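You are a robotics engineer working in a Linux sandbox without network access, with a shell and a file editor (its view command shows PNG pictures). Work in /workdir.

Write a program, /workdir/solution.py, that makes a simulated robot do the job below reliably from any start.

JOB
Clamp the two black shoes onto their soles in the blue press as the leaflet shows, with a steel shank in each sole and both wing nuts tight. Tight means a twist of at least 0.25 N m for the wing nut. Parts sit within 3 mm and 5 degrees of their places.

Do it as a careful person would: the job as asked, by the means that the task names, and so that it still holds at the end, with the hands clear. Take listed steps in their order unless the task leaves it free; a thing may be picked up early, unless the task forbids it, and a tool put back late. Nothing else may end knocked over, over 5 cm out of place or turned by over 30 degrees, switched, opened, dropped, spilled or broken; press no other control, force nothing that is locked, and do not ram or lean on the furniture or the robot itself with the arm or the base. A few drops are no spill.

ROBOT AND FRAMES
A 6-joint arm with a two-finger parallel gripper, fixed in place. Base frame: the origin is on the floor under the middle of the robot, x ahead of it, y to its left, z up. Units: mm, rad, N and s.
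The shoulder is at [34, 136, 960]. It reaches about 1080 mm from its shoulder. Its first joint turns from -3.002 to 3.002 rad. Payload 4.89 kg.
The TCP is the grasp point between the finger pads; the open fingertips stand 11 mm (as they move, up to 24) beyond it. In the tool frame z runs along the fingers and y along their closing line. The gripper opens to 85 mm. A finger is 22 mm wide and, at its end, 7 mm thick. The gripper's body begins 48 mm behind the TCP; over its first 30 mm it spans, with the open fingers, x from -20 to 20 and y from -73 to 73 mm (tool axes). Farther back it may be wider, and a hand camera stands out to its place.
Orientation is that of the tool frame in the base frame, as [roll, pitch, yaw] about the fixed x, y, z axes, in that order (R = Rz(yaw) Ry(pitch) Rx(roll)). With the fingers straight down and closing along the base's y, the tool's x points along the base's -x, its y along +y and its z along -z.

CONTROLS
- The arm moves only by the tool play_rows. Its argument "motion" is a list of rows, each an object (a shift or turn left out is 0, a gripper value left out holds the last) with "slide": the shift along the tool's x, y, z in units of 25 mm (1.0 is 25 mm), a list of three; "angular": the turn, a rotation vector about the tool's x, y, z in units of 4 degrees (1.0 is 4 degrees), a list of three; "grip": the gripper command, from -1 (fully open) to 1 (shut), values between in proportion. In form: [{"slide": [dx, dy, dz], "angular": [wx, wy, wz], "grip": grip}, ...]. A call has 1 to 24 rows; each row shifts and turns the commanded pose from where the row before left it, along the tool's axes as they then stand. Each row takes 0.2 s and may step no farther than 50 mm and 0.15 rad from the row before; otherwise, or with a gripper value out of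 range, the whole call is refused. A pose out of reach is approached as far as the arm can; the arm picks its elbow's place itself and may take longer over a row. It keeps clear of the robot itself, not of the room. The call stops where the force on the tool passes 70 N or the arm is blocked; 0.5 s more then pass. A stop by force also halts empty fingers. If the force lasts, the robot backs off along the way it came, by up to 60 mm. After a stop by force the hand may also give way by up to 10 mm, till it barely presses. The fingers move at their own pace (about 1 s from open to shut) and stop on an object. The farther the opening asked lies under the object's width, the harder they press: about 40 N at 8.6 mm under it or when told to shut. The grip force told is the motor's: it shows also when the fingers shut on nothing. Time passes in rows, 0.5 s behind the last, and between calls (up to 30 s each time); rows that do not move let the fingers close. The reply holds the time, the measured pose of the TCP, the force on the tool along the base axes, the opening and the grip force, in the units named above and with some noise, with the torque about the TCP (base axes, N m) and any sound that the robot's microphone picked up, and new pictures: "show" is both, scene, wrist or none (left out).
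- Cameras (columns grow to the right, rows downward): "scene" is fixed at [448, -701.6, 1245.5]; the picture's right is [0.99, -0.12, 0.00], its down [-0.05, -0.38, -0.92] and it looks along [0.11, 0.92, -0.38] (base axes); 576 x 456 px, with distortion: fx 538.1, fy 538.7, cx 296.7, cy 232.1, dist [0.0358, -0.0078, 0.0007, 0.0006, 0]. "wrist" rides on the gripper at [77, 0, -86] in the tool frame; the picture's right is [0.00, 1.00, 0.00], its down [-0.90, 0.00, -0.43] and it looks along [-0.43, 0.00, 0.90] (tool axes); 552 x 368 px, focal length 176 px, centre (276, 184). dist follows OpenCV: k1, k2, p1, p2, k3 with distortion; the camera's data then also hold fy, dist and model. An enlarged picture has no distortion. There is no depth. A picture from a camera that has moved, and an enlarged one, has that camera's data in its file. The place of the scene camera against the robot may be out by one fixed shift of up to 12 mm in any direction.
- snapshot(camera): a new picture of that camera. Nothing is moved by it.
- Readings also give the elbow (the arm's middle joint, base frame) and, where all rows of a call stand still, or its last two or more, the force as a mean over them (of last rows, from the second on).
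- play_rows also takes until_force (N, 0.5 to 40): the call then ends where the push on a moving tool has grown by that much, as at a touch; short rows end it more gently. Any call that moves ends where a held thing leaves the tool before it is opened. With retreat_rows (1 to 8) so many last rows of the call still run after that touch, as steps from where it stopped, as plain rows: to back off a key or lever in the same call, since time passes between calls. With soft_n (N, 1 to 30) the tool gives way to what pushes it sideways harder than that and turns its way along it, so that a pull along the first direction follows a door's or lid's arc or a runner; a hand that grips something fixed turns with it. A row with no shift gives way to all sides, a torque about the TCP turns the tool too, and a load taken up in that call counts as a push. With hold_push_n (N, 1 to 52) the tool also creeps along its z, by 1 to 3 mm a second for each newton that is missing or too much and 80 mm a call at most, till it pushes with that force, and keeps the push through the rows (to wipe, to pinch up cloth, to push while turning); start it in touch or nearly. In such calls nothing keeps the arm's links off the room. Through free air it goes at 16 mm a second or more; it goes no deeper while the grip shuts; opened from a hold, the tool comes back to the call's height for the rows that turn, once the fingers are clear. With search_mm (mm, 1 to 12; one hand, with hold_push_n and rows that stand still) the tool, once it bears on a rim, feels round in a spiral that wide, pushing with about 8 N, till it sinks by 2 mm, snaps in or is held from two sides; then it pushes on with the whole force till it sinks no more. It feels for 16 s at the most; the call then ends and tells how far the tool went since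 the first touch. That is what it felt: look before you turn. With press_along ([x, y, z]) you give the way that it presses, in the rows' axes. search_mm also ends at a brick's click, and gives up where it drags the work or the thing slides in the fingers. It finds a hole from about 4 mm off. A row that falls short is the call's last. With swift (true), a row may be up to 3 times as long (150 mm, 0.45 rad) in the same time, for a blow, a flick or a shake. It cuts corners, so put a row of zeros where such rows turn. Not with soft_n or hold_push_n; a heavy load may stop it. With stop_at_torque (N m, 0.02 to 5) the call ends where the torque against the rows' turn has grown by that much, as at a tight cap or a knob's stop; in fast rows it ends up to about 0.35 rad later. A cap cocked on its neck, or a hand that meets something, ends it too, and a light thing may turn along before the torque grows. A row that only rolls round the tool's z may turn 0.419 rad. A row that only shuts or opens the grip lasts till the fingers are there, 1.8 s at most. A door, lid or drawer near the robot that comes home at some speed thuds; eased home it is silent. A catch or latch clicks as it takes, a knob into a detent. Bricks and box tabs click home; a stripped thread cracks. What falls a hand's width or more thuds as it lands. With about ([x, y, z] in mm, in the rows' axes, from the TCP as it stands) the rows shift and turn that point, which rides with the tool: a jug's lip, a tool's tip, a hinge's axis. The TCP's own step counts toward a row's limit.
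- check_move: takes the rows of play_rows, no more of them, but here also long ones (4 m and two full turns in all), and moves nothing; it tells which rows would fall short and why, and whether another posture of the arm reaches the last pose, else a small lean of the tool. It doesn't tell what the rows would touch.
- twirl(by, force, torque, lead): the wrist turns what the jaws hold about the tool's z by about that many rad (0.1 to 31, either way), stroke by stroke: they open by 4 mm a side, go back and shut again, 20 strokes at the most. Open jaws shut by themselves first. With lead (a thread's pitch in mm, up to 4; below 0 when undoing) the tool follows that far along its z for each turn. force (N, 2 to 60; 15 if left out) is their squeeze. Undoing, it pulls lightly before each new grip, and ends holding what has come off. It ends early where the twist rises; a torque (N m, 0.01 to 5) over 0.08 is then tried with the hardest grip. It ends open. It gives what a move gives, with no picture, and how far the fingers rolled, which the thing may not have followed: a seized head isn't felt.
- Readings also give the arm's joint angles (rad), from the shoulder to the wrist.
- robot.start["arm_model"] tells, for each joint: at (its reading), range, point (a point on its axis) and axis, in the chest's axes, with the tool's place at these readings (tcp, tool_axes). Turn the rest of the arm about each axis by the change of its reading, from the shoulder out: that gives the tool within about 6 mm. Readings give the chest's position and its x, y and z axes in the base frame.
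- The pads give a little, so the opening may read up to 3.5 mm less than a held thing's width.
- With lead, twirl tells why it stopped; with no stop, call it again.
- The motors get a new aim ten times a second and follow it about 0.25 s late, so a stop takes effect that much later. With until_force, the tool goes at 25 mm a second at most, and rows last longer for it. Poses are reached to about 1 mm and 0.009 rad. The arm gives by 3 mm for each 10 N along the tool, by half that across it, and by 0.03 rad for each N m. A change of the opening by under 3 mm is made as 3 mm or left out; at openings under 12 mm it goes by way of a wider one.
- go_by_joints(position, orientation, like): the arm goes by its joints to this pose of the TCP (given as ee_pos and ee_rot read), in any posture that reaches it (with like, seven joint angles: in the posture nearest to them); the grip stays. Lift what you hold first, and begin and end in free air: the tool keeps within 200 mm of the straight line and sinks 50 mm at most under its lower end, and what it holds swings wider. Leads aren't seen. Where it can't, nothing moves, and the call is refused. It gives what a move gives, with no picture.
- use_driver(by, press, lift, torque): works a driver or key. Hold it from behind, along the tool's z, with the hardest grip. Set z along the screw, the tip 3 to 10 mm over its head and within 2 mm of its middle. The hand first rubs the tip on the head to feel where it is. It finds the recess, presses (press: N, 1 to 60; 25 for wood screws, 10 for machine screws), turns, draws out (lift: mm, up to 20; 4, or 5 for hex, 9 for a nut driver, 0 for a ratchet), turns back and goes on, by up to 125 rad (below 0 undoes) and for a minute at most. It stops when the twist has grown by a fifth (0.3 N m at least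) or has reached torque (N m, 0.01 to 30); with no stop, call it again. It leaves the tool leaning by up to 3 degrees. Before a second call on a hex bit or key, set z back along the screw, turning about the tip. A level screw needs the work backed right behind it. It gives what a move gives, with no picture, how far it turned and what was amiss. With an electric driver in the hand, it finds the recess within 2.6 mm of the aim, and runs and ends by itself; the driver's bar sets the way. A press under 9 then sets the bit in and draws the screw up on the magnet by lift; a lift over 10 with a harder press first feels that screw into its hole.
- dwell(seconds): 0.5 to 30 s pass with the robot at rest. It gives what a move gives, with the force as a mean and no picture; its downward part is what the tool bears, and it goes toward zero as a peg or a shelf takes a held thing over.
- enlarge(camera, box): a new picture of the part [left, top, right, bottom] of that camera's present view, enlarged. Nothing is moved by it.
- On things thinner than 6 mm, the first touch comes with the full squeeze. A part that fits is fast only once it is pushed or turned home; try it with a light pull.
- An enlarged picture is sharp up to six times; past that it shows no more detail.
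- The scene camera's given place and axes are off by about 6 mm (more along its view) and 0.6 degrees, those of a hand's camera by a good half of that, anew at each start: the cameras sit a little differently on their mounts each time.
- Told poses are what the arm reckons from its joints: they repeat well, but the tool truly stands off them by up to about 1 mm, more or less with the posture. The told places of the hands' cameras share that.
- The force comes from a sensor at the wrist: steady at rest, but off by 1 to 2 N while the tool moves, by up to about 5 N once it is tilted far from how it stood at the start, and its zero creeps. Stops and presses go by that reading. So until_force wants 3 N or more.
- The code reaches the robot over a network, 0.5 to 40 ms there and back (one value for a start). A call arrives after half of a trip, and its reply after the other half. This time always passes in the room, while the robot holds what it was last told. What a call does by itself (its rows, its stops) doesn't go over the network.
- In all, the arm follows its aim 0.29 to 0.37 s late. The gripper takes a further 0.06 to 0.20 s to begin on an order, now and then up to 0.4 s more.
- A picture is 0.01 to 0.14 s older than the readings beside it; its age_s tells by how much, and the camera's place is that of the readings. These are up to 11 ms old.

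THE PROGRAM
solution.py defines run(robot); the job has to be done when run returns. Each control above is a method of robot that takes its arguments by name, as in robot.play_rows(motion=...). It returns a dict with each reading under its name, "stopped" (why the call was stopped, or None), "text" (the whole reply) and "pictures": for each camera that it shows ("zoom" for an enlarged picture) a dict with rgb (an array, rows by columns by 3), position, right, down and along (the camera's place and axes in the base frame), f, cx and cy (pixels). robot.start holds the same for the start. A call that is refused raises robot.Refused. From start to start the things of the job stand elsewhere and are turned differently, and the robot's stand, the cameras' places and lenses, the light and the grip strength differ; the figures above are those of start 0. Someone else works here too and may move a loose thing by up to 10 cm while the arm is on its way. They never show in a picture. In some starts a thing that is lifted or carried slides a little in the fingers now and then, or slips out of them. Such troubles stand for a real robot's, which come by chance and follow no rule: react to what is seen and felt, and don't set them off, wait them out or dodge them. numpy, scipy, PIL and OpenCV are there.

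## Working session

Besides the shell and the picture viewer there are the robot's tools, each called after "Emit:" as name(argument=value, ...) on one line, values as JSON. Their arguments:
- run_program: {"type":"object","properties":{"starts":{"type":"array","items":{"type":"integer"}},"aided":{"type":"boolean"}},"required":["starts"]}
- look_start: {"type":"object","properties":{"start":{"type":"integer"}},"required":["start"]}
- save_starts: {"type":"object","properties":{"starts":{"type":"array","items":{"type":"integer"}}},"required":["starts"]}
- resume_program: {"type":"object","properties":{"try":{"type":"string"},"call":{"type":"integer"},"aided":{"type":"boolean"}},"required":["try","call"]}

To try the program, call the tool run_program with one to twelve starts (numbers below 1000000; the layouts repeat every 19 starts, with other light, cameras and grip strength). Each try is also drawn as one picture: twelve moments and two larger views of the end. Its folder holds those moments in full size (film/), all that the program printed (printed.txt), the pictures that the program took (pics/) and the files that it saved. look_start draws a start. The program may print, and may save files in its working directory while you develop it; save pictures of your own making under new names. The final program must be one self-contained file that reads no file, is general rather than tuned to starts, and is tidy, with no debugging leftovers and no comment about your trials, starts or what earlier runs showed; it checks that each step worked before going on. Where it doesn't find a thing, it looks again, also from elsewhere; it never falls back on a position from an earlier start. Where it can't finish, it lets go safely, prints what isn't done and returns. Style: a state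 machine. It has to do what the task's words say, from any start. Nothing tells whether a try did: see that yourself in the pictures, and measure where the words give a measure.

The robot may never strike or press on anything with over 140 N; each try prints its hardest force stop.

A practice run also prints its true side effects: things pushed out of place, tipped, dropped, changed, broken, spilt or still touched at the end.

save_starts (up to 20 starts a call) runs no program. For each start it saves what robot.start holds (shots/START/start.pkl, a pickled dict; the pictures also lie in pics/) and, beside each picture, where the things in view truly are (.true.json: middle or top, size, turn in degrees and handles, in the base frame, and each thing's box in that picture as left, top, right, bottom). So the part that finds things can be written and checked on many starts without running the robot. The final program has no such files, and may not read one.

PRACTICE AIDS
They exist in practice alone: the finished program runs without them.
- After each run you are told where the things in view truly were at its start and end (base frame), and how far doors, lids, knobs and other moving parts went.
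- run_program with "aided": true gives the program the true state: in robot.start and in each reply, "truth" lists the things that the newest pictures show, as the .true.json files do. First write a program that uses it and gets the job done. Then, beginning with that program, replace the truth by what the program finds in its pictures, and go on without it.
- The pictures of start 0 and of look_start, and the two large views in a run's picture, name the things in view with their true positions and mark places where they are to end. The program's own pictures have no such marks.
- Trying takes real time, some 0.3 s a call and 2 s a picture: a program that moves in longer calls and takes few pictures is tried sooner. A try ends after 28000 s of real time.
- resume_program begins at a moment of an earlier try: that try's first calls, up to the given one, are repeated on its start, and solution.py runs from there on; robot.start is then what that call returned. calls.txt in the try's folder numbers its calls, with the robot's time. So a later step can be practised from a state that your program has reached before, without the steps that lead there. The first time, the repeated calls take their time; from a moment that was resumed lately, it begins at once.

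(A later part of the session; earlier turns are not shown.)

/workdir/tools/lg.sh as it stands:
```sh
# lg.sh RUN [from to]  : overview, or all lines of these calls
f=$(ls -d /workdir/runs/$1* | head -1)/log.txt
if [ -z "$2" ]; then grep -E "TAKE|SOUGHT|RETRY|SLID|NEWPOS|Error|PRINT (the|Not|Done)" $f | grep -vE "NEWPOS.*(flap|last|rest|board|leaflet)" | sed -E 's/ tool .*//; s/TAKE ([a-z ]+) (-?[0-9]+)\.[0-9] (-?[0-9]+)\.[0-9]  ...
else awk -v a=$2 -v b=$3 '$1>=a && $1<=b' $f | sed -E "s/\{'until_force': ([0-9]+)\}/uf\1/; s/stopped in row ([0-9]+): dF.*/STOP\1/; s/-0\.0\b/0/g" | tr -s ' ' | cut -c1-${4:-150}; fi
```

Emit:
run_program(starts=[250,251,252,253,254,255,256,257,258,259], aided=true)

```text
start 250: the program ran to its end; ended at 2606 s after 1051 calls; force stops 0; side effects: none; picture: runs/039_start250/film.png
truly, at the start (base frame, mm): left gum cup sole middle [278.0, 560.0, 746.0], turned 45.0 degrees; left black shoe without sole middle [207.0, 642.0, 777.0], turned 44.0 degrees; press saddle middle [54.0, 684.0, 752.0], turned -150.0 degrees; steel shank middle [60.0, 524.0, 759.0], turned -45.0 degrees; press washer middle [119.0, 465.0, 759.0], turned -45.0 degrees; right gum cup sole middle [634.0, 182.0, 746.0], turned 45.0 degrees; right black shoe without sole middle [709.0, 107.0, 777.0], turned 45.0 degrees; press saddle middle [788.0, 14.0, 759.0], turned -30.0 degrees; steel shank middle [502.0, 76.0, 759.0], turned -47.0 degrees; press washer middle [559.0, 15.0, 759.0], turned -47.0 degrees; press beam middle [278.0, 439.0, 749.0], turned 45.0 degrees; wing nut middle [275.0, 549.0, 757.0], turned -170.0 degrees; wing nut middle [715.0, -96.0, 751.0], turned 92.0 degrees; right hardware board middle [547.0,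 28.0, 752.0], turned -47.0 degrees; right saddle rest middle [746.0, 24.0, 766.0], turned 45.0 degrees; heel end flap of the upper middle [774.0, -130.0, 804.0], turned to -0.0 degrees (shut 110.0, open 0.0)
truly, at the end (base frame, mm): left gum cup sole middle [373.0, 352.0, 768.0], turned 45.0 degrees; left black shoe without sole middle [374.0, 353.0, 806.0], turned 45.0 degrees; press saddle middle [380.0, 345.0, 828.0], turned 37.0 degrees; press washer middle [355.0, 551.0, 741.0], turned 69.0 degrees; right gum cup sole middle [442.0, 284.0, 768.0], turned 45.0 degrees; right black shoe without sole middle [442.0, 285.0, 806.0], turned 45.0 degrees; press saddle middle [442.0, 283.0, 828.0], turned 45.0 degrees; press washer middle [363.0, 531.0, 743.0], turned 140.0 degrees; press beam middle [394.0, 305.0, 868.0], turned -45.0 degrees; wing nut middle [223.0, 445.0, 751.0], turned -135.0 degrees; wing nut middle [715.0, -96.0, 751.0], turned 92.0 degrees; leaflet middle [570.0, 481.0, 873.0], turned -46.0 degrees; left hardware board middle [106.0, 478.0, 752.0], turned -45.0 degrees; left saddle rest middle [113.0, 658.0, 766.0], turned 45.0 degrees
truly, parts that move: heel end flap of the upper turns from 110 (shut) to 0 (open) degrees: -0 at the start, -0 to -0 on the way, -0 at the end; far heel flap of the upper turns from 110 (shut) to 0 (open) degrees: -0 at the start, -0 to -0 on the way, -0 at the end
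21 Not done: the left washer is not in place; the right washer is not in place; the left wing nut is no

start 251: the simulator could not run this start; take another

start 252: the program ran to its end; ended at 2342 s after 891 calls; force stops 0; side effects: none; picture: runs/039_start252/film.png
truly, at the start (base frame, mm): left gum cup sole middle [341.0, 758.0, 746.0], turned 45.0 degrees; left black shoe without sole middle [266.0, 833.0, 777.0], turned 45.0 degrees; press saddle middle [231.0, 950.0, 758.0], turned 5.0 degrees; steel shank middle [130.0, 736.0, 759.0], turned -45.0 degrees; press washer middle [190.0, 677.0, 759.0], turned -45.0 degrees; right gum cup sole middle [705.0, 394.0, 746.0], turned 45.0 degrees; right black shoe without sole middle [796.0, 331.0, 777.0], turned 46.0 degrees; press saddle middle [855.0, 223.0, 752.0], turned 34.0 degrees; steel shank middle [594.0, 243.0, 759.0], turned -44.0 degrees; press washer middle [654.0, 184.0, 759.0], turned -44.0 degrees; press beam middle [345.0, 642.0, 749.0], turned 46.0 degrees; wing nut middle [97.0, 885.0, 751.0], turned -152.0 degrees; wing nut middle [651.0, 454.0, 751.0], turned 98.0 degrees; right hardware board middle [641.0, 197.0, 752.0], turned -44.0 degrees
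truly, at the end (base frame, mm): left gum cup sole middle [443.0, 564.0, 768.0], turned 44.0 degrees; left black shoe without sole middle [443.0, 563.0, 806.0], turned 44.0 degrees; press saddle middle [441.0, 563.0, 828.0], turned 45.0 degrees; press washer middle [301.0, 739.0, 752.0], turned 97.0 degrees; right gum cup sole middle [512.0, 496.0, 768.0], turned 46.0 degrees; right black shoe without sole middle [512.0, 495.0, 806.0], turned 45.0 degrees; press saddle middle [511.0, 494.0, 828.0], turned 45.0 degrees; press washer middle [381.0, 599.0, 879.0], turned 29.0 degrees; press beam middle [463.0, 516.0, 868.0], turned -45.0 degrees; wing nut middle [97.0, 885.0, 751.0], turned -152.0 degrees; wing nut middle [651.0, 454.0, 751.0], turned 98.0 degrees; leaflet middle [638.0, 691.0, 873.0], turned -45.0 degrees; right saddle rest middle [817.0, 237.0, 766.0], turned 45.0 degrees; right hardware board middle [641.0, 197.0, 752.0], turned -44.0 degrees; heel end flap of the upper middle [844.0, 82.0, 804.0], turned to -0.0 degrees (shut 110.0, open 0.0)
truly, parts that move: heel end flap of the upper turns from 110 (shut) to 0 (open) degrees: -0 at the start, -0 to -0 on the way, -0 at the end; far heel flap of the upper turns from 110 (shut) to 0 (open) degrees: -0 at the start, -0 to -0 on the way, -0 at the end
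6 Not done: the right washer is not in place; the left wing nut is not in place; the right wing nut is

start 253: the program ran to its end; ended at 3827 s after 1515 calls; force stops 1, the hardest at 70 N; side effects: none; picture: runs/039_start253/film.png
truly, at the start (base frame, mm): left gum cup sole middle [199.0, 617.0, 746.0], turned 45.0 degrees; left black shoe without sole middle [129.0, 691.0, 777.0], turned 48.0 degrees; press saddle middle [10.0, 761.0, 757.0], turned -137.0 degrees; steel shank middle [-11.0, 595.0, 759.0], turned -45.0 degrees; press washer middle [48.0, 536.0, 759.0], turned -45.0 degrees; right gum cup sole middle [563.0, 253.0, 746.0], turned 45.0 degrees; right black shoe without sole middle [644.0, 188.0, 777.0], turned 44.0 degrees; press saddle middle [738.0, 121.0, 752.0], turned 77.0 degrees; steel shank middle [424.0, 134.0, 759.0], turned -45.0 degrees; press washer middle [483.0, 74.0, 759.0], turned -45.0 degrees; press beam middle [203.0, 505.0, 749.0], turned 46.0 degrees; wing nut middle [59.0, 454.0, 751.0], turned 129.0 degrees; wing nut middle [605.0, -23.0, 751.0], turned -20.0 degrees; left hardware board middle [36.0, 548.0, 752.0], turned -45.0 degrees; leaflet middle [497.0, 550.0, 873.0], turned -45.0 degrees; left saddle rest middle [43.0, 745.0, 766.0], turned 39.0 degrees
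truly, at the end (base frame, mm): left gum cup sole middle [301.0, 423.0, 768.0], turned 44.0 degrees; left black shoe without sole middle [301.0, 423.0, 806.0], turned 45.0 degrees; press saddle middle [298.0, 423.0, 828.0], turned 46.0 degrees; press washer middle [240.0, 457.0, 878.0], turned 159.0 degrees; right gum cup sole middle [371.0, 355.0, 768.0], turned 45.0 degrees; right black shoe without sole middle [370.0, 355.0, 806.0], turned 46.0 degrees; press saddle middle [370.0, 354.0, 828.0], turned 45.0 degrees; press washer middle [404.0, 293.0, 878.0], turned 117.0 degrees; press beam middle [322.0, 375.0, 868.0], turned 135.0 degrees; wing nut middle [240.0, 457.0, 891.0], turned -49.0 degrees; wing nut middle [404.0, 293.0, 891.0], turned -51.0 degrees; leaflet middle [497.0, 550.0, 873.0], turned -45.0 degrees; right hardware board middle [470.0, 87.0, 752.0], turned -45.0 degrees; right saddle rest middle [676.0, 95.0, 766.0], turned 45.0 degrees
truly, parts that move: heel end flap of the upper turns from 110 (shut) to 0 (open) degrees: -0 at the start, -0 to -0 on the way, -0 at the end; far heel flap of the upper turns from 110 (shut) to 0 (open) degrees: -0 at the start, -0 to -0 on the way, -0 at the end; near heel flap of the upper turns from 110 (shut) to 0 (open) degrees: -0 at the start, -0 to -0 on the way, -0 at the end
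22 Done.

start 254: the program ran to its end; ended at 4107 s after 1649 calls; force stops 1, the hardest at 70 N; side effects: none; picture: runs/039_start254/film.png
truly, at the start (base frame, mm): left gum cup sole middle [412.0, 687.0, 746.0], turned 45.0 degrees; left black shoe without sole middle [337.0, 762.0, 777.0], turned 45.0 degrees; press saddle middle [294.0, 863.0, 757.0], turned -141.0 degrees; steel shank middle [170.0, 699.0, 759.0], turned -44.0 degrees; press washer middle [231.0, 640.0, 759.0], turned -44.0 degrees; right gum cup sole middle [785.0, 326.0, 746.0], turned 45.0 degrees; right black shoe without sole middle [868.0, 256.0, 777.0], turned 45.0 degrees; press saddle middle [967.0, 216.0, 752.0], turned 44.0 degrees; steel shank middle [693.0, 172.0, 759.0], turned -48.0 degrees; press washer middle [750.0, 110.0, 759.0], turned -48.0 degrees; press beam middle [420.0, 580.0, 749.0], turned 45.0 degrees; wing nut middle [733.0, 382.0, 751.0], turned 132.0 degrees
truly, at the end (base frame, mm): left gum cup sole middle [514.0, 494.0, 768.0], turned 45.0 degrees; left black shoe without sole middle [514.0, 494.0, 806.0], turned 45.0 degrees; press saddle middle [512.0, 494.0, 828.0], turned 45.0 degrees; press washer middle [452.0, 528.0, 878.0], turned -83.0 degrees; right gum cup sole middle [584.0, 426.0, 768.0], turned 45.0 degrees; right black shoe without sole middle [583.0, 425.0, 806.0], turned 46.0 degrees; press saddle middle [583.0, 423.0, 828.0], turned 45.0 degrees; press washer middle [617.0, 364.0, 879.0], turned -20.0 degrees; press beam middle [535.0, 446.0, 868.0], turned -45.0 degrees; wing nut middle [616.0, 364.0, 900.0], turned 158.0 degrees; wing nut middle [452.0, 528.0, 891.0], turned -48.0 degrees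; leaflet middle [709.0, 620.0, 873.0], turned -45.0 degrees
truly, parts that move: heel end flap of the upper turns from 110 (shut) to 0 (open) degrees: -0 at the start, -0 to -0 on the way, -0 at the end; far heel flap of the upper turns from 110 (shut) to 0 (open) degrees: -0 at the start, -0 to -0 on the way, -0 at the end; near heel flap of the upper turns from 110 (shut) to 0 (open) degrees: -0 at the start, -0 to -0 on the way, -0 at the end
21 Not done: the left washer is not in place; the right washer is not in place; the left wing nut is no

start 255: the program ran to its end; ended at 2951 s after 1094 calls; force stops 0; side effects: none; picture: runs/039_start255/film.png
truly, at the start (base frame, mm): left gum cup sole middle [374.0, 593.0, 746.0], turned 45.0 degrees; left black shoe without sole middle [292.0, 653.0, 777.0], turned 45.0 degrees; press saddle middle [311.0, 827.0, 752.0], turned 24.0 degrees; steel shank middle [156.0, 560.0, 759.0], turned -48.0 degrees; press washer middle [212.0, 497.0, 759.0], turned -48.0 degrees; right gum cup sole middle [740.0, 217.0, 746.0], turned 45.0 degrees; right black shoe without sole middle [822.0, 143.0, 777.0], turned 44.0 degrees; press saddle middle [969.0, 82.0, 752.0], turned -134.0 degrees; steel shank middle [625.0, 100.0, 759.0], turned -45.0 degrees; press washer middle [685.0, 41.0, 759.0], turned -45.0 degrees; press beam middle [378.0, 475.0, 749.0], turned 46.0 degrees; wing nut middle [361.0, 568.0, 757.0], turned 3.0 degrees; wing nut middle [601.0, 205.0, 751.0], turned -17.0 degrees; right hardware board middle [672.0, 53.0, 752.0], turned -45.0 degrees; right saddle rest middle [852.0, 60.0, 766.0], turned 45.0 degrees; leaflet middle [673.0, 514.0, 873.0], turned -45.0 degrees
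truly, at the end (base frame, mm): left gum cup sole middle [478.0, 389.0, 768.0], turned 45.0 degrees; left black shoe without sole middle [478.0, 389.0, 806.0], turned 45.0 degrees; press saddle middle [477.0, 389.0, 828.0], turned 45.0 degrees; press washer middle [417.0, 422.0, 879.0], turned 112.0 degrees; right gum cup sole middle [548.0, 319.0, 768.0], turned 46.0 degrees; right black shoe without sole middle [547.0, 319.0, 806.0], turned 46.0 degrees; press saddle middle [547.0, 318.0, 828.0], turned 45.0 degrees; press washer middle [772.0, 119.0, 752.0], turned -52.0 degrees; press beam middle [499.0, 340.0, 868.0], turned -45.0 degrees; wing nut middle [328.0, 480.0, 751.0], turned 41.0 degrees; wing nut middle [601.0, 205.0, 751.0], turned -17.0 degrees; leaflet middle [673.0, 514.0, 873.0], turned -45.0 degrees; left hardware board middle [200.0, 511.0, 752.0], turned -48.0 degrees; left saddle rest middle [219.0, 693.0, 766.0], turned 45.0 degrees
truly, parts that move: far heel flap of the upper turns from 110 (shut) to 0 (open) degrees: -0 at the start, -0 to -0 on the way, -0 at the end; near heel flap of the upper turns from 110 (shut) to 0 (open) degrees: -0 at the start, -0 to -0 on the way, -0 at the end; heel end flap of the upper turns from 110 (shut) to 0 (open) degrees: -0 at the start, -0 to -0 on the way, -0 at the end
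16 Not done: the right washer is not in place; the left wing nut is not in place; the right wing nut is

start 256: the program ran to its end; ended at 1342 s after 478 calls; force stops 0; side effects: none; picture: runs/039_start256/film.png
truly, at the start (base frame, mm): left gum cup sole middle [643.0, 349.0, 746.0], turned 2.0 degrees; left black shoe without sole middle [627.0, 451.0, 777.0], turned 0.0 degrees; press saddle middle [678.0, 564.0, 757.0], turned -16.0 degrees; steel shank middle [459.0, 495.0, 759.0], turned -92.0 degrees; press washer middle [456.0, 411.0, 759.0], turned -92.0 degrees; right gum cup sole middle [627.0, -170.0, 746.0], turned 0.0 degrees; right black shoe without sole middle [627.0, -276.0, 777.0], turned 0.0 degrees; press saddle middle [568.0, -417.0, 759.0], turned -111.0 degrees; steel shank middle [454.0, -174.0, 759.0], turned -92.0 degrees; press washer middle [451.0, -258.0, 759.0], turned -92.0 degrees; press beam middle [555.0, 265.0, 749.0], turned 0.0 degrees; wing nut middle [421.0, 55.0, 751.0], turned -90.0 degrees; wing nut middle [700.0, -166.0, 757.0], turned 70.0 degrees; left hardware board middle [457.0, 429.0, 752.0], turned -92.0 degrees; left saddle rest middle [603.0, 582.0, 766.0], turned -9.0 degrees
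truly, at the end (base frame, mm): left gum cup sole middle [562.0, 136.0, 768.0], turned 0.0 degrees; left black shoe without sole middle [627.0, 451.0, 777.0], turned 0.0 degrees; press saddle middle [678.0, 564.0, 757.0], turned -16.0 degrees; steel shank middle [537.0, 81.0, 763.0], turned -166.0 degrees; press washer middle [458.0, 412.0, 759.0], turned -92.0 degrees; right gum cup sole middle [563.0, 38.0, 768.0], turned 0.0 degrees; right black shoe without sole middle [627.0, -276.0, 777.0], turned 0.0 degrees; press saddle middle [568.0, -417.0, 759.0], turned -111.0 degrees; steel shank middle [531.0, 140.0, 767.0], turned 0.0 degrees; press washer middle [451.0, -258.0, 759.0], turned -92.0 degrees; press beam middle [555.0, 265.0, 749.0], turned 0.0 degrees; wing nut middle [421.0, 55.0, 751.0], turned -90.0 degrees; wing nut middle [624.0, -92.0, 751.0], turned 180.0 degrees; leaflet middle [790.0, 87.0, 873.0], turned -90.0 degrees; right hardware board middle [452.0, -240.0, 752.0], turned -92.0 degrees
truly, parts that move: far heel flap of the upper turns from 110 (shut) to 0 (open) degrees: -0 at the start, -0 to -0 on the way, -0 at the end; near heel flap of the upper turns from 110 (shut) to 0 (open) degrees: -0 at the start, -0 to -0 on the way, -0 at the end; heel end flap of the upper turns from 110 (shut) to 0 (open) degrees: -0 at the start, -0 to -0 on the way, -0 at the end
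16 Not done: the right shank is not in place; the left shoe is not in place; the right shoe is not in p

start 257: the program ran to its end; ended at 4007 s after 1599 calls; force stops 0; side effects: none; picture: runs/039_start257/film.png
truly, at the start (base frame, mm): left gum cup sole middle [341.0, 687.0, 746.0], turned 45.0 degrees; left black shoe without sole middle [264.0, 764.0, 777.0], turned 48.0 degrees; press saddle middle [160.0, 846.0, 752.0], turned -143.0 degrees; steel shank middle [130.0, 666.0, 759.0], turned -45.0 degrees; press washer middle [190.0, 606.0, 759.0], turned -45.0 degrees; right gum cup sole middle [705.0, 323.0, 746.0], turned 45.0 degrees; right black shoe without sole middle [793.0, 262.0, 777.0], turned 45.0 degrees; press saddle middle [873.0, 182.0, 756.0], turned -31.0 degrees; steel shank middle [583.0, 192.0, 759.0], turned -47.0 degrees; press washer middle [640.0, 130.0, 759.0], turned -47.0 degrees; press beam middle [349.0, 580.0, 749.0], turned 45.0 degrees; wing nut middle [309.0, 664.0, 757.0], turned -18.0 degrees; wing nut middle [538.0, 267.0, 751.0], turned -43.0 degrees
truly, at the end (base frame, mm): left gum cup sole middle [443.0, 494.0, 768.0], turned 45.0 degrees; left black shoe without sole middle [442.0, 493.0, 806.0], turned 44.0 degrees; press saddle middle [440.0, 494.0, 828.0], turned 45.0 degrees; press washer middle [381.0, 528.0, 878.0], turned 156.0 degrees; right gum cup sole middle [513.0, 426.0, 768.0], turned 45.0 degrees; right black shoe without sole middle [512.0, 425.0, 806.0], turned 46.0 degrees; press saddle middle [513.0, 423.0, 828.0], turned 45.0 degrees; press washer middle [545.0, 364.0, 878.0], turned -10.0 degrees; press beam middle [464.0, 446.0, 868.0], turned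 135.0 degrees; wing nut middle [546.0, 364.0, 891.0], turned -56.0 degrees; wing nut middle [381.0, 528.0, 891.0], turned 125.0 degrees; leaflet middle [638.0, 620.0, 873.0], turned -45.0 degrees; right hardware board middle [628.0, 143.0, 752.0], turned -47.0 degrees; right saddle rest middle [817.0, 166.0, 766.0], turned 45.0 degrees
truly, parts that move: heel end flap of the upper turns from 110 (shut) to 0 (open) degrees: -0 at the start, -0 to -0 on the way, -0 at the end; far heel flap of the upper turns from 110 (shut) to 0 (open) degrees: -0 at the start, -0 to -0 on the way, -0 at the end
17 Done.

start 258: the program ran to its end; ended at 3011 s after 1132 calls; force stops 0; side effects: none; picture: runs/039_start258/film.png
truly, at the start (base frame, mm): left gum cup sole middle [341.0, 617.0, 746.0], turned 45.0 degrees; left black shoe without sole middle [266.0, 691.0, 777.0], turned 45.0 degrees; press saddle middle [163.0, 751.0, 777.0], turned 65.0 degrees; steel shank middle [130.0, 595.0, 759.0], turned -45.0 degrees; press washer middle [190.0, 536.0, 759.0], turned -45.0 degrees; right gum cup sole middle [705.0, 253.0, 746.0], turned 45.0 degrees; right black shoe without sole middle [779.0, 179.0, 777.0], turned 44.0 degrees; press saddle middle [806.0, 37.0, 759.0], turned 139.0 degrees; steel shank middle [572.0, 139.0, 759.0], turned -49.0 degrees; press washer middle [627.0, 75.0, 759.0], turned -49.0 degrees; press beam middle [342.0, 500.0, 749.0], turned 46.0 degrees; wing nut middle [206.0, 483.0, 759.0], turned 80.0 degrees; wing nut middle [501.0, 200.0, 751.0], turned -5.0 degrees; right hardware board middle [615.0, 89.0, 752.0], turned -49.0 degrees
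truly, at the end (base frame, mm): left gum cup sole middle [444.0, 423.0, 768.0], turned 45.0 degrees; left black shoe without sole middle [443.0, 423.0, 806.0], turned 45.0 degrees; press saddle middle [442.0, 423.0, 828.0], turned 45.0 degrees; press washer middle [246.0, 501.0, 760.0], turned -68.0 degrees; right gum cup sole middle [513.0, 355.0, 768.0], turned 45.0 degrees; right black shoe without sole middle [512.0, 354.0, 806.0], turned 45.0 degrees; press saddle middle [512.0, 353.0, 828.0], turned 45.0 degrees; press washer middle [381.0, 457.0, 879.0], turned -24.0 degrees; press beam middle [465.0, 375.0, 869.0], turned -45.0 degrees; wing nut middle [206.0, 483.0, 759.0], turned 80.0 degrees; wing nut middle [501.0, 200.0, 751.0], turned -5.0 degrees; right saddle rest middle [817.0, 95.0, 766.0], turned 45.0 degrees; right hardware board middle [615.0, 89.0, 752.0], turned -49.0 degrees; near heel flap of the upper middle [853.0, -113.0, 806.0], turned to -0.0 degrees (shut 110.0, open 0.0); far heel flap of the upper middle [898.0, -68.0, 806.0], turned to -0.0 degrees (shut 110.0, open 0.0); near waist flap of the upper middle [907.0, -171.0, 806.0], turned to -0.0 degrees (shut 110.0, open 0.0)
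truly, parts that move: far heel flap of the upper turns from 110 (shut) to 0 (open) degrees: -0 at the start, -0 to -0 on the way, -0 at the end; heel end flap of the upper turns from 110 (shut) to 0 (open) degrees: -0 at the start, -0 to -0 on the way, -0 at the end; far waist flap of the upper turns from 110 (shut) to 0 (open) degrees: -0 at the start, -0 to -0 on the way, -0 at the end; near heel flap of the upper turns from 110 (shut) to 0 (open) degrees: -0 at the start, -0 to -0 on the way, -0 at the end; near waist flap of the upper turns from 110 (shut) to 0 (open) degrees: -0 at the start, -0 to -0 on the way, -0 at the end
14 Not done: the right washer is not in place; the left wing nut is not in place; the right wing nut is

start 259: the simulator could not run this start; take another
```

```bash
cd /workdir; cat tools/tr.sh; bash tools/tr.sh 039 | cut -c1-1500
```

```text
# tr.sh RUNNUMBER : the troubles of each start
for d in /workdir/runs/$1*; do echo -n "${d##*start}: "; grep -E "SOUGHT|RETRY|Error|PRINT (the|Not|Done)|thud|crack" $d/log.txt | grep -v 'has slipped' | sed -E 's/ RETRY//; s/ SOUGHT//; s/\| err//; s/ the (left|right) wing nut bears//; s/ N m//; s/^( ?[0-9]+) .*(thud|crack).*/\1 \2/; s/ PRINT//; s/; the commanded.*//; s/ the / /g' | tr -s ' ' | cut -c1-100 | awk '{k=$0; sub(/^ ?[0-9]+/,"",k); if(k!=p) printf "%s;",$0; else printf "+"; p=k}'; echo; done
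250: 387 saddle [ -1 49 136] true ([-2, 56, 88], 1) found 0 [0.6 0.5 0.4] 0.5 ;483 saddle is not where it should be;500 saddle [ 35 -448 38] true ([36, -456, 37], 0) found 0 [ 0.4 -0.1 0. ] -0.1 ;588 thud;608 washer [-12 118 164] true ([115, 187, 1], 0) found 0 [0.2 0.1 1. ] 0.0 ;632 fingers missed washer;+664 washer is not where it should be;681 washer [118 187 0] true ([119, 197, 1], 0) found 4 [ 0.3 -0.2 1.3] -0.0 ;693 fingers missed washer;+++769 washer is not where it should be;780 washer [126 209 1] true ([127, 202, 1], 0) NOT FOUND;858 washer [ -17 -121 142] true ([-108, -322, 19], 0) NOT FOUND;899 washer [-18 114 163] true ([23, 108, 21], 20) found 19 [ 0.6 -0.1 1.3] -0.0 ;910 washer is not where it should be;927 washer [ 24 107 21] true ([23, 108, 21], 20) found 19 [0.7 0.2 0.8] -0.0 ;967 thud;986 washer [-20 116 185] true ([118, 191, 3], 170) found 10 [-0. 0.4 1.9] -0.0 ;1010 fingers missed washer;1020 washer is not where it should be;1037 washer [119 192 2] true ([119, 181, 3], 173) found 8 [-0.2 0.3 1.5] 0.0 ;1046 something is in way to washer;1050 Not done: left washer is not in place; right washer is not in place; left wing nut is not in pl;
251: 
252: 463 saddle [ 50 -485 41] true ([50, -483, 12], 90) found 90 [-0.6 -0.2 -0.6] 0.3 ;613 thud;633 washer [-25 124 164] true ([23, 272, 12], 90) NOT FOUND;674 washer [ 65 -171 22] true ([-120, -370, 19], 0) NOT FOUND;710 washer [-22 515 20] true ([23, 272, 12], 90) NOT FOUND;746 washer [ -17 -119 141] true ([-120, -370, 19], 0) NOT FOUND;816 washer [ 68 -175 9] true ([-20, 116, 139], 0) NOT FOUND;852 washer [-22 517 18] true ([23, 272, 12], 90) NOT FOUND;888 washer [ -16 -120 142] true ([-20, 116, 139], 0) NOT FOUND;891 Not done: right washer is not in place; left wing nut is not in place; right wing nut is not in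 ;
253:  93 wing nut [-150 242 0] true ([-150, 242, 12], 0) found 0 [-0.3 -0.5 -0.3] -0.3 ;431 saddle [ -2 51 116] true ([-2, 51, 89], 0) found 1 [ 0.1 -0.6 -0.3] -0.5 ;586 thud;606 washer [-22 119 164] true ([-114, 210, 8], 25) found 25 [-0.1 -0.4 0.3] -0.0 ;630 fingers missed washer;680 washer [-19 110 164] true ([-16, 83, 140], 180) found 0 [-0.1 -0.6 -0.4] 0.0 ;737 thud;756 washer [ -36 -149 179] true ([-43, -165, 2], 0) found 0 [-0.3 -0.7 0.3] 0.0 ;833 washer [ -20 -117 185] true ([9, -193, 2], 0) found 0 [-0.7 -0.3 1.2] -0.0 ;924 thud;943 wing nut [-19 124 183] true ([-35, 302, 12], 180) found 9 [-0.2 -0.2 10.6] 2.0 ;964 wing nut lies otherwise than expected;993 thud;1013 wing nut [-18 115 163] true ([15, 213, 11], 90) found 90 [ 0. -0.6 0.3] -0.4 ;1034 wing nut is not where it should be;1051 wing nut [ 22 204 10] true ([15, 213, 11], 90) found 90 [ 0.2 -0.8 0.2] -0.6 ;1060 wing nut is not where it should be;1077 wing nut [ 22 204 11] true ([15, 213, 11], 90) found 90 [ 0.2 -0.7 -0.2] -0.4 ;1234 wing nut [ -20 -116 184] true ([-65, -149, 11], 90) found 91 [-1.4 0.4 -0.3] 0.3 ;1263 fingers missed wing nut;++1466 0.51;1492 0.56;+1513 Done.;
254: 174 fingers missed shank;538 saddle [ -3 -45 115] true ([2, -16, 59], 125) found 127 [0.4 1.5 1.2] 0.3 ;619 saddle [ 13 -319 66] true ([17, -289, 12], 90) found 90 [0.3 0.6 0.8] -0.3 ;861 wing nut [-20 116 184] true ([-25, 89, 148], 0) found 0 [-0. 0.9 0.4] -0.5 ;1050 wing nut [ 59 380 31] true ([69, 348, 8], 126) found 126 [-0.5 1.9 1.8] 0.2 ;1134 wing nut [ -20 -116 163] true ([-21, -116, 160], 0) found 0 [ 0.5 0.4 -0.3] 0.2 ;1139 washer is not where it should be;1156 washer [ -20 -116 138] true ([-20, -117, 139], 0) found 10 [ -94. -156.1 -127.1] 0.0 ;1199 wing nut [ -21 -117 178] true ([-21, -116, 160], 0) found 0 [ 0.3 0.6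 -0.1] 0.5 ;1211 washer is not where it should be;1228 washer [-20 116 139] true ([-20, 116, 139], 0) NOT FOUND;1270 washer [ 17 -93 45] true ([-20, -117, 139], 0) NOT FOUND;1306 washer [-19 117 142] true ([-20, 116, 139], 0) NOT FOUND;1342 washer [-20 120 147] true ([-20, 116, 139], 0) NOT FOUND;1374 wing nut [-20 117 170] true ([-20, 116, 151], 0) found 0 [ 0.1 0.7 -0.2] 0.7 ;1417 wing nut [-20 116 170] true ([-20, 116, 151], 0) found 0 [ 0.2 0.7 -0.1] -0.1 ;1441 arm stopped: stopped in row 4: force on tool passed its limit at 70 N (the readings are from af;1463 wing nut [-20 117 154] true ([-20, 116, 151], 0) found 0 [-0.1 0.7 0.6] -0.3 ;1506 wing nut [-20 116 171] true ([-20, 116, 151], 0) found 0 [ 0.2 0.7 -0.1] 0.4 ;1549 wing nut [-19 117 170] true ([-20, 116, 151], 0) found 0 [ 0.2 0.7 -0.4] 0.5 ;1592 wing nut [-20 116 170] true ([-20, 116, 
255: 357 saddle [ -3 51 135] true ([-3, 63, 88], 5) found 4 [ 0. 0.4 -0. ] -0.2 ;552 beam [-17 1 173] true ([-17, -1, 147], 10) found 10 [-0.3 -0. -0.3] -0.4 ;581 arm stopped: fell short;582 hand cannot stand where it should;602 beam [-16 0 155] true ([-18, 0, 148], 9) found 9 [ 0.3 -0.6 -0.6] -0.2 ;620 arm stopped: fell short;621 hand cannot stand where it should;641 beam [-16 0 157] true ([-17, -1, 148], 9) found 9 [ 0. 0.1 -0.6] -0.4 ;659 arm stopped: fell short;660 hand cannot stand where it should;680 beam [-16 0 155] true ([-16, 0, 148], 8) found 9 [ 0. -0.9 -0.4] 0.4 ;698 arm stopped: fell short;699 hand cannot stand where it should;719 beam [-15 0 155] true ([-16, 0, 148], 8) found 8 [ 0.2 -0.8 -0.2] 0.5 ;755 beam [-16 -1 177] true ([-20, 0, 128], 0) found 0 [ 0.3 0. -0.1] -0.3 ;786 thud;805 washer [-41 161 177] true ([-57, 171, 1], 0) found 0 [ 0.6 -0. 1.5] 0.0 ;832 thud;851 washer [-20 116 185] true ([-86, 208, 1], 0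) found 0 [ 0.4 -0.2 1.1] 0.0 ;875 fingers missed washer;885 washer is not where it should be;902 washer [-85 209 0] true ([-111, 208, 1], 0) found 0 [ 0.5 -0. 1.2] -0.0 ;968 washer [ -20 -116 186] true ([-20, 116, 139], 0) NOT FOUND;1016 washer [-45 222 8] true ([-20, 116, 139], 0) NOT FOUND;1052 washer [ -41 -162 28] true ([17, -349, 12], 90) NOT FOUND;1088 washer [-36 221 13] true ([-20, 116, 139], 0) NOT FOUND;1091 Not done: right washer is not in place; left wing nut is not in place; right wing nut is not in;
256: 203 shank [-95 370 82] true ([-100, 406, 19], 0) found 1 [ 0.5 -0.3 -0.2] -0.1 ;236 thud;255 shank [-34 3 110] true ([-25, 13, 30], 160) found 19 [0.4 0.3 1.1] -0.4 ;305 shank [-25 13 59] true ([-26, -6, 23], 0) found 0 [ 0.7 -0.5 0.6] -0.2 ;322 shank cannot be taken as it lies;339 shank [-26 -6 23] true ([-26, -6, 23], 0) found 0 [ 0.6 -0.4 0.4] -0.2 ;339 shank cannot be taken as it lies;356 shank [-26 -6 22] true ([-26, -6, 23], 0) found 0 [ 1.1 -0.6 -0.7] -0.2 ;356 shank cannot be taken as it lies;373 shank [-25 -7 21] true ([-26, -6, 23], 0) found 0 [ 0.9 -0.3 0. ] -0.2 ;373 shank cannot be taken as it lies;390 shank [-25 -6 22] true ([-26, -6, 23], 0) found 0 [ 0.9 -0.6 0.1] -0.3 ;390 shank cannot be taken as it lies;407 shank [-25 -7 22] true ([-26, -6, 23], 0) found 0 [ 0.9 -0.4 0.4] -0.2 ;407 shank cannot be taken as it lies;424 shank [-25 -6 22] true ([-26, -6, 23], 0) found 0 [ 0.8 -0.8 0.2] -0.2 ;424 shank cannot be taken as it lies;441 shank [-25 -7 22] true ([-26, -6, 23], 0) found 0 [ 0.8 -0.5 -0.4] -0.2 ;441 shank cannot be taken as it lies;458 shank [-25 -6 21] true ([-26, -6, 23], 0) found 1 [ 0.8 -0.9 0.3] -0.1 ;458 shank cannot be taken as it lies;475 shank [-25 -7 22] true ([-26, -6, 23], 0) found 0 [ 0.6 -0.7 0.7] -0.3 ;478 Not done: right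 shank is not in place; left shoe is not in place; right shoe is not in place; le;
257: 473 saddle [ 26 388 99] true ([55, 342, 11], 90) found 89 [ 0.1 -0. -0.2] 0.5 ;583 saddle [ 1 42 115] true ([7, 17, 57], 122) found 121 [-0.3 0.6 0.3] 0.2 ;786 beam [-23 -10 173] true ([-39, -10, 132], 91) found 89 [ 0.3 -0.1 0.3] 0.3 ;900 thud;919 washer [-25 130 187] true ([-35, 157, 0], 0) found 0 [-0.6 0.1 1.5] -0.0 ;971 thud;990 washer [-20 150 184] true ([-135, 162, 0], 0) found 0 [-0.6 0.1 1.4] 0.0 ;1034 washer [-136 162 28] true ([-144, 153, 0], 0) found 0 [-0.5 0.2 0.8] -0.0 ;1103 thud;1123 washer [ -18 -119 164] true ([122, -230, 0], 180) found 0 [-0.5 0. 1.7] 0.0 ;1176 washer [ 121 -230 30] true ([118, -229, 0], 180) found 0 [ 0.2 -0.2 1.4] 0.0 ;1362 wing nut [ -20 -116 184] true ([-23, -83, 147], 0) found 0 [0.2 0.2 0. ] -0.3 ;1400 wing nut has nearly slipped out of fingers;1423 wing nut [-16 -82 161] true ([-9, -92, 147], 0) found 0 [0.1 0.7 0.1] -0.3 ;1547 0.52;1577 0.61;1595 0.71;1598 Done.;
258: 226 shoe is not where it should be;243 shoe [ 64 -361 1] true ([122, -296, 38], 0) found 0 [-1.4 0.3 0.1] -0.3 ;531 thud;551 washer [-27 116 164] true ([-83, 243, 21], 90) NOT FOUND;593 washer [-114 -154 25] true ([-116, -327, 20], 0) NOT FOUND;629 washer [ 27 -91 30] true ([-116, -327, 20], 0) NOT FOUND;665 washer [ -20 -117 141] true ([-116, -327, 20], 0) NOT FOUND;700 washer [-19 116 185] true ([-23, 98, 140], 0) found 1 [-1.2 -0.3 0.2] 0.0 ;743 washer [-24 97 154] true ([-83, 243, 21], 90) found 0 [-1. -0.4 0.9] 0.0 ;770 thud;789 washer [-20 116 185] true ([53, 219, 2], 180) found 0 [-0.9 -0.6 0.7] -0.0 ;819 thud;838 washer [-20 117 185] true ([-35, 205, 2], 0) found 2 [-1.2 -0.5 1.2] -0.0 ;859 something is in way to washer;878 washer [-36 205 1] true ([-35, 205, 2], 0) found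 0 [-1. -0.5 0.3] 0.0 ;918 washer [-35 205 28] true ([-31, 218, 2], 0) found 1 [-0.9 -0.3 0.9] 0.0 ;942 fingers missed washer;960 something is in way to washer;979 washer [-32 224 1] true ([-31, 225, 2], 0) found 1 [-1.5 -0.9 0.8] 0.0 ;1056 washer [ -20 -115 142] true ([-19, 117, 140], 0) NOT FOUND;1092 washer [ -27 -432 11] true ([-19, 117, 140], 0) NOT FOUND;1128 washer [ -23 -122 145] true ([-19, 117, 140], 0) NOT FOUND;1131 Not done: right washer is not in place; left wing nut is not in place; right wing nut is not in;
259: 
```

```bash
cd /workdir; bash tools/lg.sh 039_start250 608 700 190 | grep -v "^.*== " | head -50; echo; bash tools/lg.sh 039_start258 838 962 190 | grep -E "TAKE|play|RETRY|NEWPOS" | head -50
```

```text
608 #196 search washer v [144] 115.5 187.0 0.8 0.1 -0.1 0 s=0.93 | err [0.2 0.1 1. ] 0.0 tilt 0
608 SOUGHT washer [-12 118 164] true ([115, 187, 1], 0) found 0 | err [0.2 0.1 1. ] 0.0 
614 #198 settle beam v [146] -19.6 -0.5 128.1 0 0.0 -90.2 s=0.73 | err [ 0.5 -0.3 0.3] -0.1 tilt 0
620 #200 settle washer v [148] 115.5 186.8 0.4 0.0 0 0 s=0.88 | err [ 0.3 -0.1 0.5] 0 tilt 0
620 TAKE washer 115.5 186.8 0.4 0.0 0 0 tool 106.5 186.8 26.7 0.0 -22.0 0 w 28.000001047714285 cpu 421
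623 #202 settle washer v [149] 115.2 186.7 1.0 0.0 0 0 s=0.71 | err [-0. -0.2 1.1] 0 tilt 0
624 play 80.5 187.2 91.5 0.2 -22.0 0.1 w 36.4 ff 0.1 F [ 0.9 -0.6 -0. ] M [0.01, 0.13, -0.01] 
625 play uf10 96.6 187.2 50.7 0.2 -22.0 0.1 w 36.4 ff 0.0 F [0.5 0.2 0.8] M [-0.05, 0.12, -0.03] 
627 #203 settle washer v [150] 115.2 186.8 0.9 0.0 0 0 s=0.72 | err [-0. -0.2 1.1] 0 tilt 0
628 play uf6 106.3 187.2 27.0 0.2 -22.0 0.1 w 36.4 ff 0.0 F [ 0.4 -0.5 0.6] M [0.03, 0.08, 0] 
630 #204 settle washer v [151] 115.4 186.8 0.6 0 0 0 s=0.71 | err [ 0.2 -0.2 0.8] 0 tilt 0
631 play 106.1 187.2 28.3 -0.3 -21.7 -0.2 w 0.0 ff 31.3 F [ 0.1 -0.4 2.3] M [-0.02, 0.09, -0.03] 
632 play 106.3 187.2 26.5 -0.3 -21.7 -0.2 w 36.0 ff 0.1 F [ 0.6 -0.6 1.1] M [0.04, 0.13, 0] 
632 RETRY the fingers missed the washer
632 PRINT FETCH: the fingers missed the washer
637 play 115.7 187.1 184.6 0.1 -0.1 0.1 w 85.3 ff 0.1 F [-0. -0.6 0.6] M [0.08, -0.01, 0] 
642 #206 settle washer v [153] 118.0 186.4 0.8 0.0 0 0.0 s=0.84 | err [0.6 0.2 1. ] 0.0 tilt 0
642 TAKE washer 118.0 186.4 0.8 0.0 0 0.0 tool 109.1 186.4 27.2 0.0 -22.0 0.0 w 28.000000602865974 cpu 467
645 #208 settle washer v [154] 117.7 186.6 1.0 0.0 0 0 s=0.71 | err [0.3 0.4 1.2] 0.0 tilt 0
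646 play 82.9 186.3 91.8 0.1 -22.1 -0.2 w 35.6 ff 0.0 F [ 0.8 -0.2 0.7] M [0.04, 0.16, 0.01] 
647 play uf10 100.0 186.1 50.0 0.1 -22.0 -0.2 w 35.6 ff 0.0 F [ 1. -0.7 0.4] M [0.06, 0.16, 0.02] 
649 #209 settle washer v [155] 118.1 186.5 0.4 0 0 0 s=0.69 | err [0.7 0.3 0.6] 0.0 tilt 0
650 play uf6 109.5 186.5 26.1 0.1 -22.1 -0.2 w 35.6 ff 0.0 F [ 0.7 -1. -0.4] M [0.11, 0.09, 0.03] 
652 #210 settle washer v [156] 118.3 186.6 0.2 0 0 0 s=0.68 | err [0.9 0.3 0.3] 0.0 tilt 0
653 NEWPOS press washer [119.5 191.2 0.8] 22 0
653 play 109.6 186.1 28.6 0.1 -22.1 -0.2 w 0.0 ff 31.2 F [-0.3 -1.2 4. ] M [0.02, 0.05, 0.01] 
654 NEWPOS press washer [119.5 196.8 0.8] 21 0
654 play 109.6 186.1 28.8 0.1 -22.1 -0.2 w 36.0 ff 0.1 F [ 0.2 -0.8 0.7] M [0.1, 0.07, 0.03] 
654 RETRY the fingers missed the washer
654 PRINT FETCH: the fingers missed the washer
659 play 119.0 186.9 185.2 -0.2 0.0 0.3 w 85.3 ff 0.1 F [-0. -1.3 0.2] M [0.14, -0.01, 0] 
664 #211 polish washer v [158] 125.2 189.7 0.2 -1.6 1.4 0 s=0.18 | err [ 5.8 -7.2 0.4] 0 tilt 0
664 #212 settle washer v [158] 125.2 189.7 0.2 0 0.0 0.0 s=0.17 | err [ 5.7 -7.2 0.4] 0 tilt 0
664 RETRY the washer is not where it should be
664 PRINT CHECK: the washer is not where it should be
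675 #213 search washer v [161] 120.0 196.7 0.4 -1.1 5.0 -0.2 s=0.94 | err [ 0.6 -0.1 0.6] 0 tilt 0
681 #214 search washer v [163] 119.7 196.7 1.2 -0.6 3.9 -0.1 s=0.87 | err [ 0.3 -0.2 1.3] 0 tilt 0
681 SOUGHT washer [118 187 0] true ([119, 197, 1], 0) found 4 | err [ 0.3 -0.2 1.3] 0 
681 TAKE washer 119.7 196.7 1.2 -0.6 3.9 -0.1 tool 117.6 197.0 28.6 -0.7 -26.1 0.2 w 27 cpu 557
684 #216 settle washer v [164] 119.8 196.7 0.8 0 0 -0.1 s=0.67 | err [ 0.3 -0.2 1. ] 0 tilt 0
685 play 86.9 197.7 91.3 -0.5 -26.0 0.2 w 35.3 ff 0.0 F [ 1.1 -0.9 1.1] M [0.11, 0.2, 0.04] 
686 play uf10 103.4 196.4 49.9 -0.1 -29.7 0.0 w 35.3 ff 0.0 F [ 1. -0.7 0.9] M [0.05, 0.22, 0.02] 
688 #217 settle washer v [165] 120.0 196.8 0.6 0 0 -0.1 s=0.66 | err [ 0.5 -0. 0.7] 0 tilt 0
689 play uf6 116.9 197.1 27.0 -0.2 -29.9 0.0 w 35.3 ff 0.2 F [-1.8 -0.5 3.1] M [-0.06, -0.01, -0.05] the forearm leant on something, up to 17 N
691 #218 settle washer v [166] 119.8 196.8 0.7 0 0 -0.1 s=0.68 | err [ 0.3 -0. 0.9] 0 tilt 0
692 NEWPOS press saddle [-0.9 42.9 86.8] -5 0
692 play 118.2 196.7 27.5 -0.2 -30.1 0.1 w 0.0 ff 30.4 F [ 0.4 -0.5 1.8] M [0.06, 0.2, 0.01] the forearm leant on something, up to 30 N
693 NEWPOS press saddle [-0.9 38.6 87.8] -7 1
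693 NEWPOS press washer [120.9 202.5 0.8] 21 0
693 play 118.0 196.6 27.5 -0.1 -30.3 0.2 w 34.9 ff 0.0 F [ 1.1 -1.1 1.1] M [0.11, 0.15, 0.05] the forearm leant on something, up to 28 N

850 TAKE washer -36.5 204.6 2.1 0 0.0 -1.1 tool -36.5 204.6 22.0 0 0.0 -1.1 w 27 cpu 407
851 play 3.1 74.5 184.6 0.1 0 0.0 w 38.9 ff 0.1 F [ 0.6 0.8 -1.2] M [-0.11, 0.14, 0.01] 
855 play -36.5 205.3 92.0 0.2 0.1 -1.0 w 38.9 ff 0.1 F [ 0.6 0.7 -1. ] M [-0.14, 0.07, 0.01] 
856 play uf10 -36.2 205.4 45.2 0.2 0.1 -1.0 w 38.9 ff 0.0 F [ 0.9 0.4 -1.1] M [-0.04, 0.14, 0.03] 
859 play uf6 -35.6 204.7 23.3 0.1 0.1 -1.0 w 38.9 ff 0.2 F [ 0.3 1. -0.6] M [-0.12, 0.09, 0.03] STOP9
859 RETRY something is in the way to the washer
864 play -55.9 135.8 259.7 -0.1 -0.1 0.0 w 85.3 ff 0.1 F [ 0.9 0.9 -1.1] M [-0.11, 0.13, -0.01] 
884 TAKE washer -36.1 204.7 1.3 0 0.0 -1.1 tool -30.4 204.6 27.6 0 -8.0 -1.1 w 27 cpu 436
885 play 3.9 74.8 185.2 -0.1 0 0 w 39.1 ff 0.0 F [ 1.3 0.8 -1.3] M [-0.15, 0.21, 0.0] 
889 play -39.6 205.1 97.0 0.0 -8.0 -1.1 w 39.1 ff 0.1 F [ 0.8 0.3 -1. ] M [-0.06, 0.07, 0.02] 
890 play uf10 -33.2 204.7 51.2 0.0 -8.0 -1.1 w 39.1 ff 0.0 F [ 0.8 0.2 -0.5] M [-0.06, 0.13, 0.0] 
893 play uf6 -29.8 205.1 24.4 -0.1 -8.0 -1.1 w 39.1 ff 0.1 F [-0.6 0.5 4.6] M [-0.09, 0.18, 0.0] 
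896 play -29.6 205.2 26.0 -0.3 -7.9 -1.1 w 26.1 ff 35.5 F [-0.6 0.5 7.1] M [-0.16, 0.19, 0.0] 
898 play -29.3 205.2 52.8 -0.2 -7.9 -1.1 w 0.0 ff 28.5 F [ 1.1 0.6 -1. ] M [-0.08, 0.14, 0.0] stopped in row 1: the held thing left the tool; the commanded pose is now the measured one
899 RETRY the washer has slipped out of the fingers
904 play -55.0 134.9 259.6 0.1 0.1 0.1 w 85.3 ff 0.1 F [ 0.9 0.9 -0.8] M [-0.09, 0.19, 0.02] 
930 TAKE washer -32.0 217.4 2.5 0 0.0 0 tool -32.0 217.4 22.5 0 0.0 15.0 w 27 cpu 464
934 play -31.7 217.5 92.3 0.2 0.1 14.9 w 39.1 ff 0.0 F [ 0.9 1.5 -0.5] M [-0.22, 0.09, 0.02] 
935 play uf10 -30.9 217.7 44.6 0.2 0.1 14.9 w 39.1 ff 0.0 F [ 0.9 1.3 -0.6] M [-0.21, 0.14, 0.04] 
938 play uf6 -30.8 217.4 23.1 0.2 0.1 14.9 w 39.1 ff 0.0 F [0.2 1.8 0.8] M [-0.26, 0.09, 0.02] STOP9
941 NEWPOS press washer [-30.8 223.5 1.8] -71 0
941 play -29.4 216.8 26.8 0 -0.1 14.9 w 0.0 ff 26.0 F [ 1.1 -0.8 5.8] M [-0.3, 0.15, 0.03] 
942 play -29.6 216.9 26.9 0.1 -0.1 14.9 w 38.9 ff 0.0 F [ 0.8 1.4 -0.5] M [-0.2, 0.18, 0.03] 
942 RETRY the fingers missed the washer
947 play -31.3 217.6 185.0 0 0 0 w 85.3 ff 0.1 F [ 0.6 1.7 -0.3] M [-0.31, 0.13, 0.02] 
952 TAKE washer -32.9 223.9 2.2 0 0.0 0.0 tool -32.9 223.9 22.1 0.0 0.0 30.0 w 27 cpu 469
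956 play -32.6 224.2 92.5 -0.1 0.2 30.2 w 38.9 ff 0.0 F [ 0.6 1.5 -0.7] M [-0.18, 0.1, 0.03] 
957 play uf10 -32.5 224.4 45.2 -0.1 0.2 30.2 w 38.9 ff 0.0 F [ 0.1 1.5 -0.4] M [-0.22, 0.02, 0.02] 
960 play uf6 -32.2 224.4 23.4 -0.1 0.2 30.2 w 38.9 ff 0.1 F [0.5 1.9 0.2] M [-0.28, 0.1, 0.03] STOP9
960 RETRY something is in the way to the washer
```

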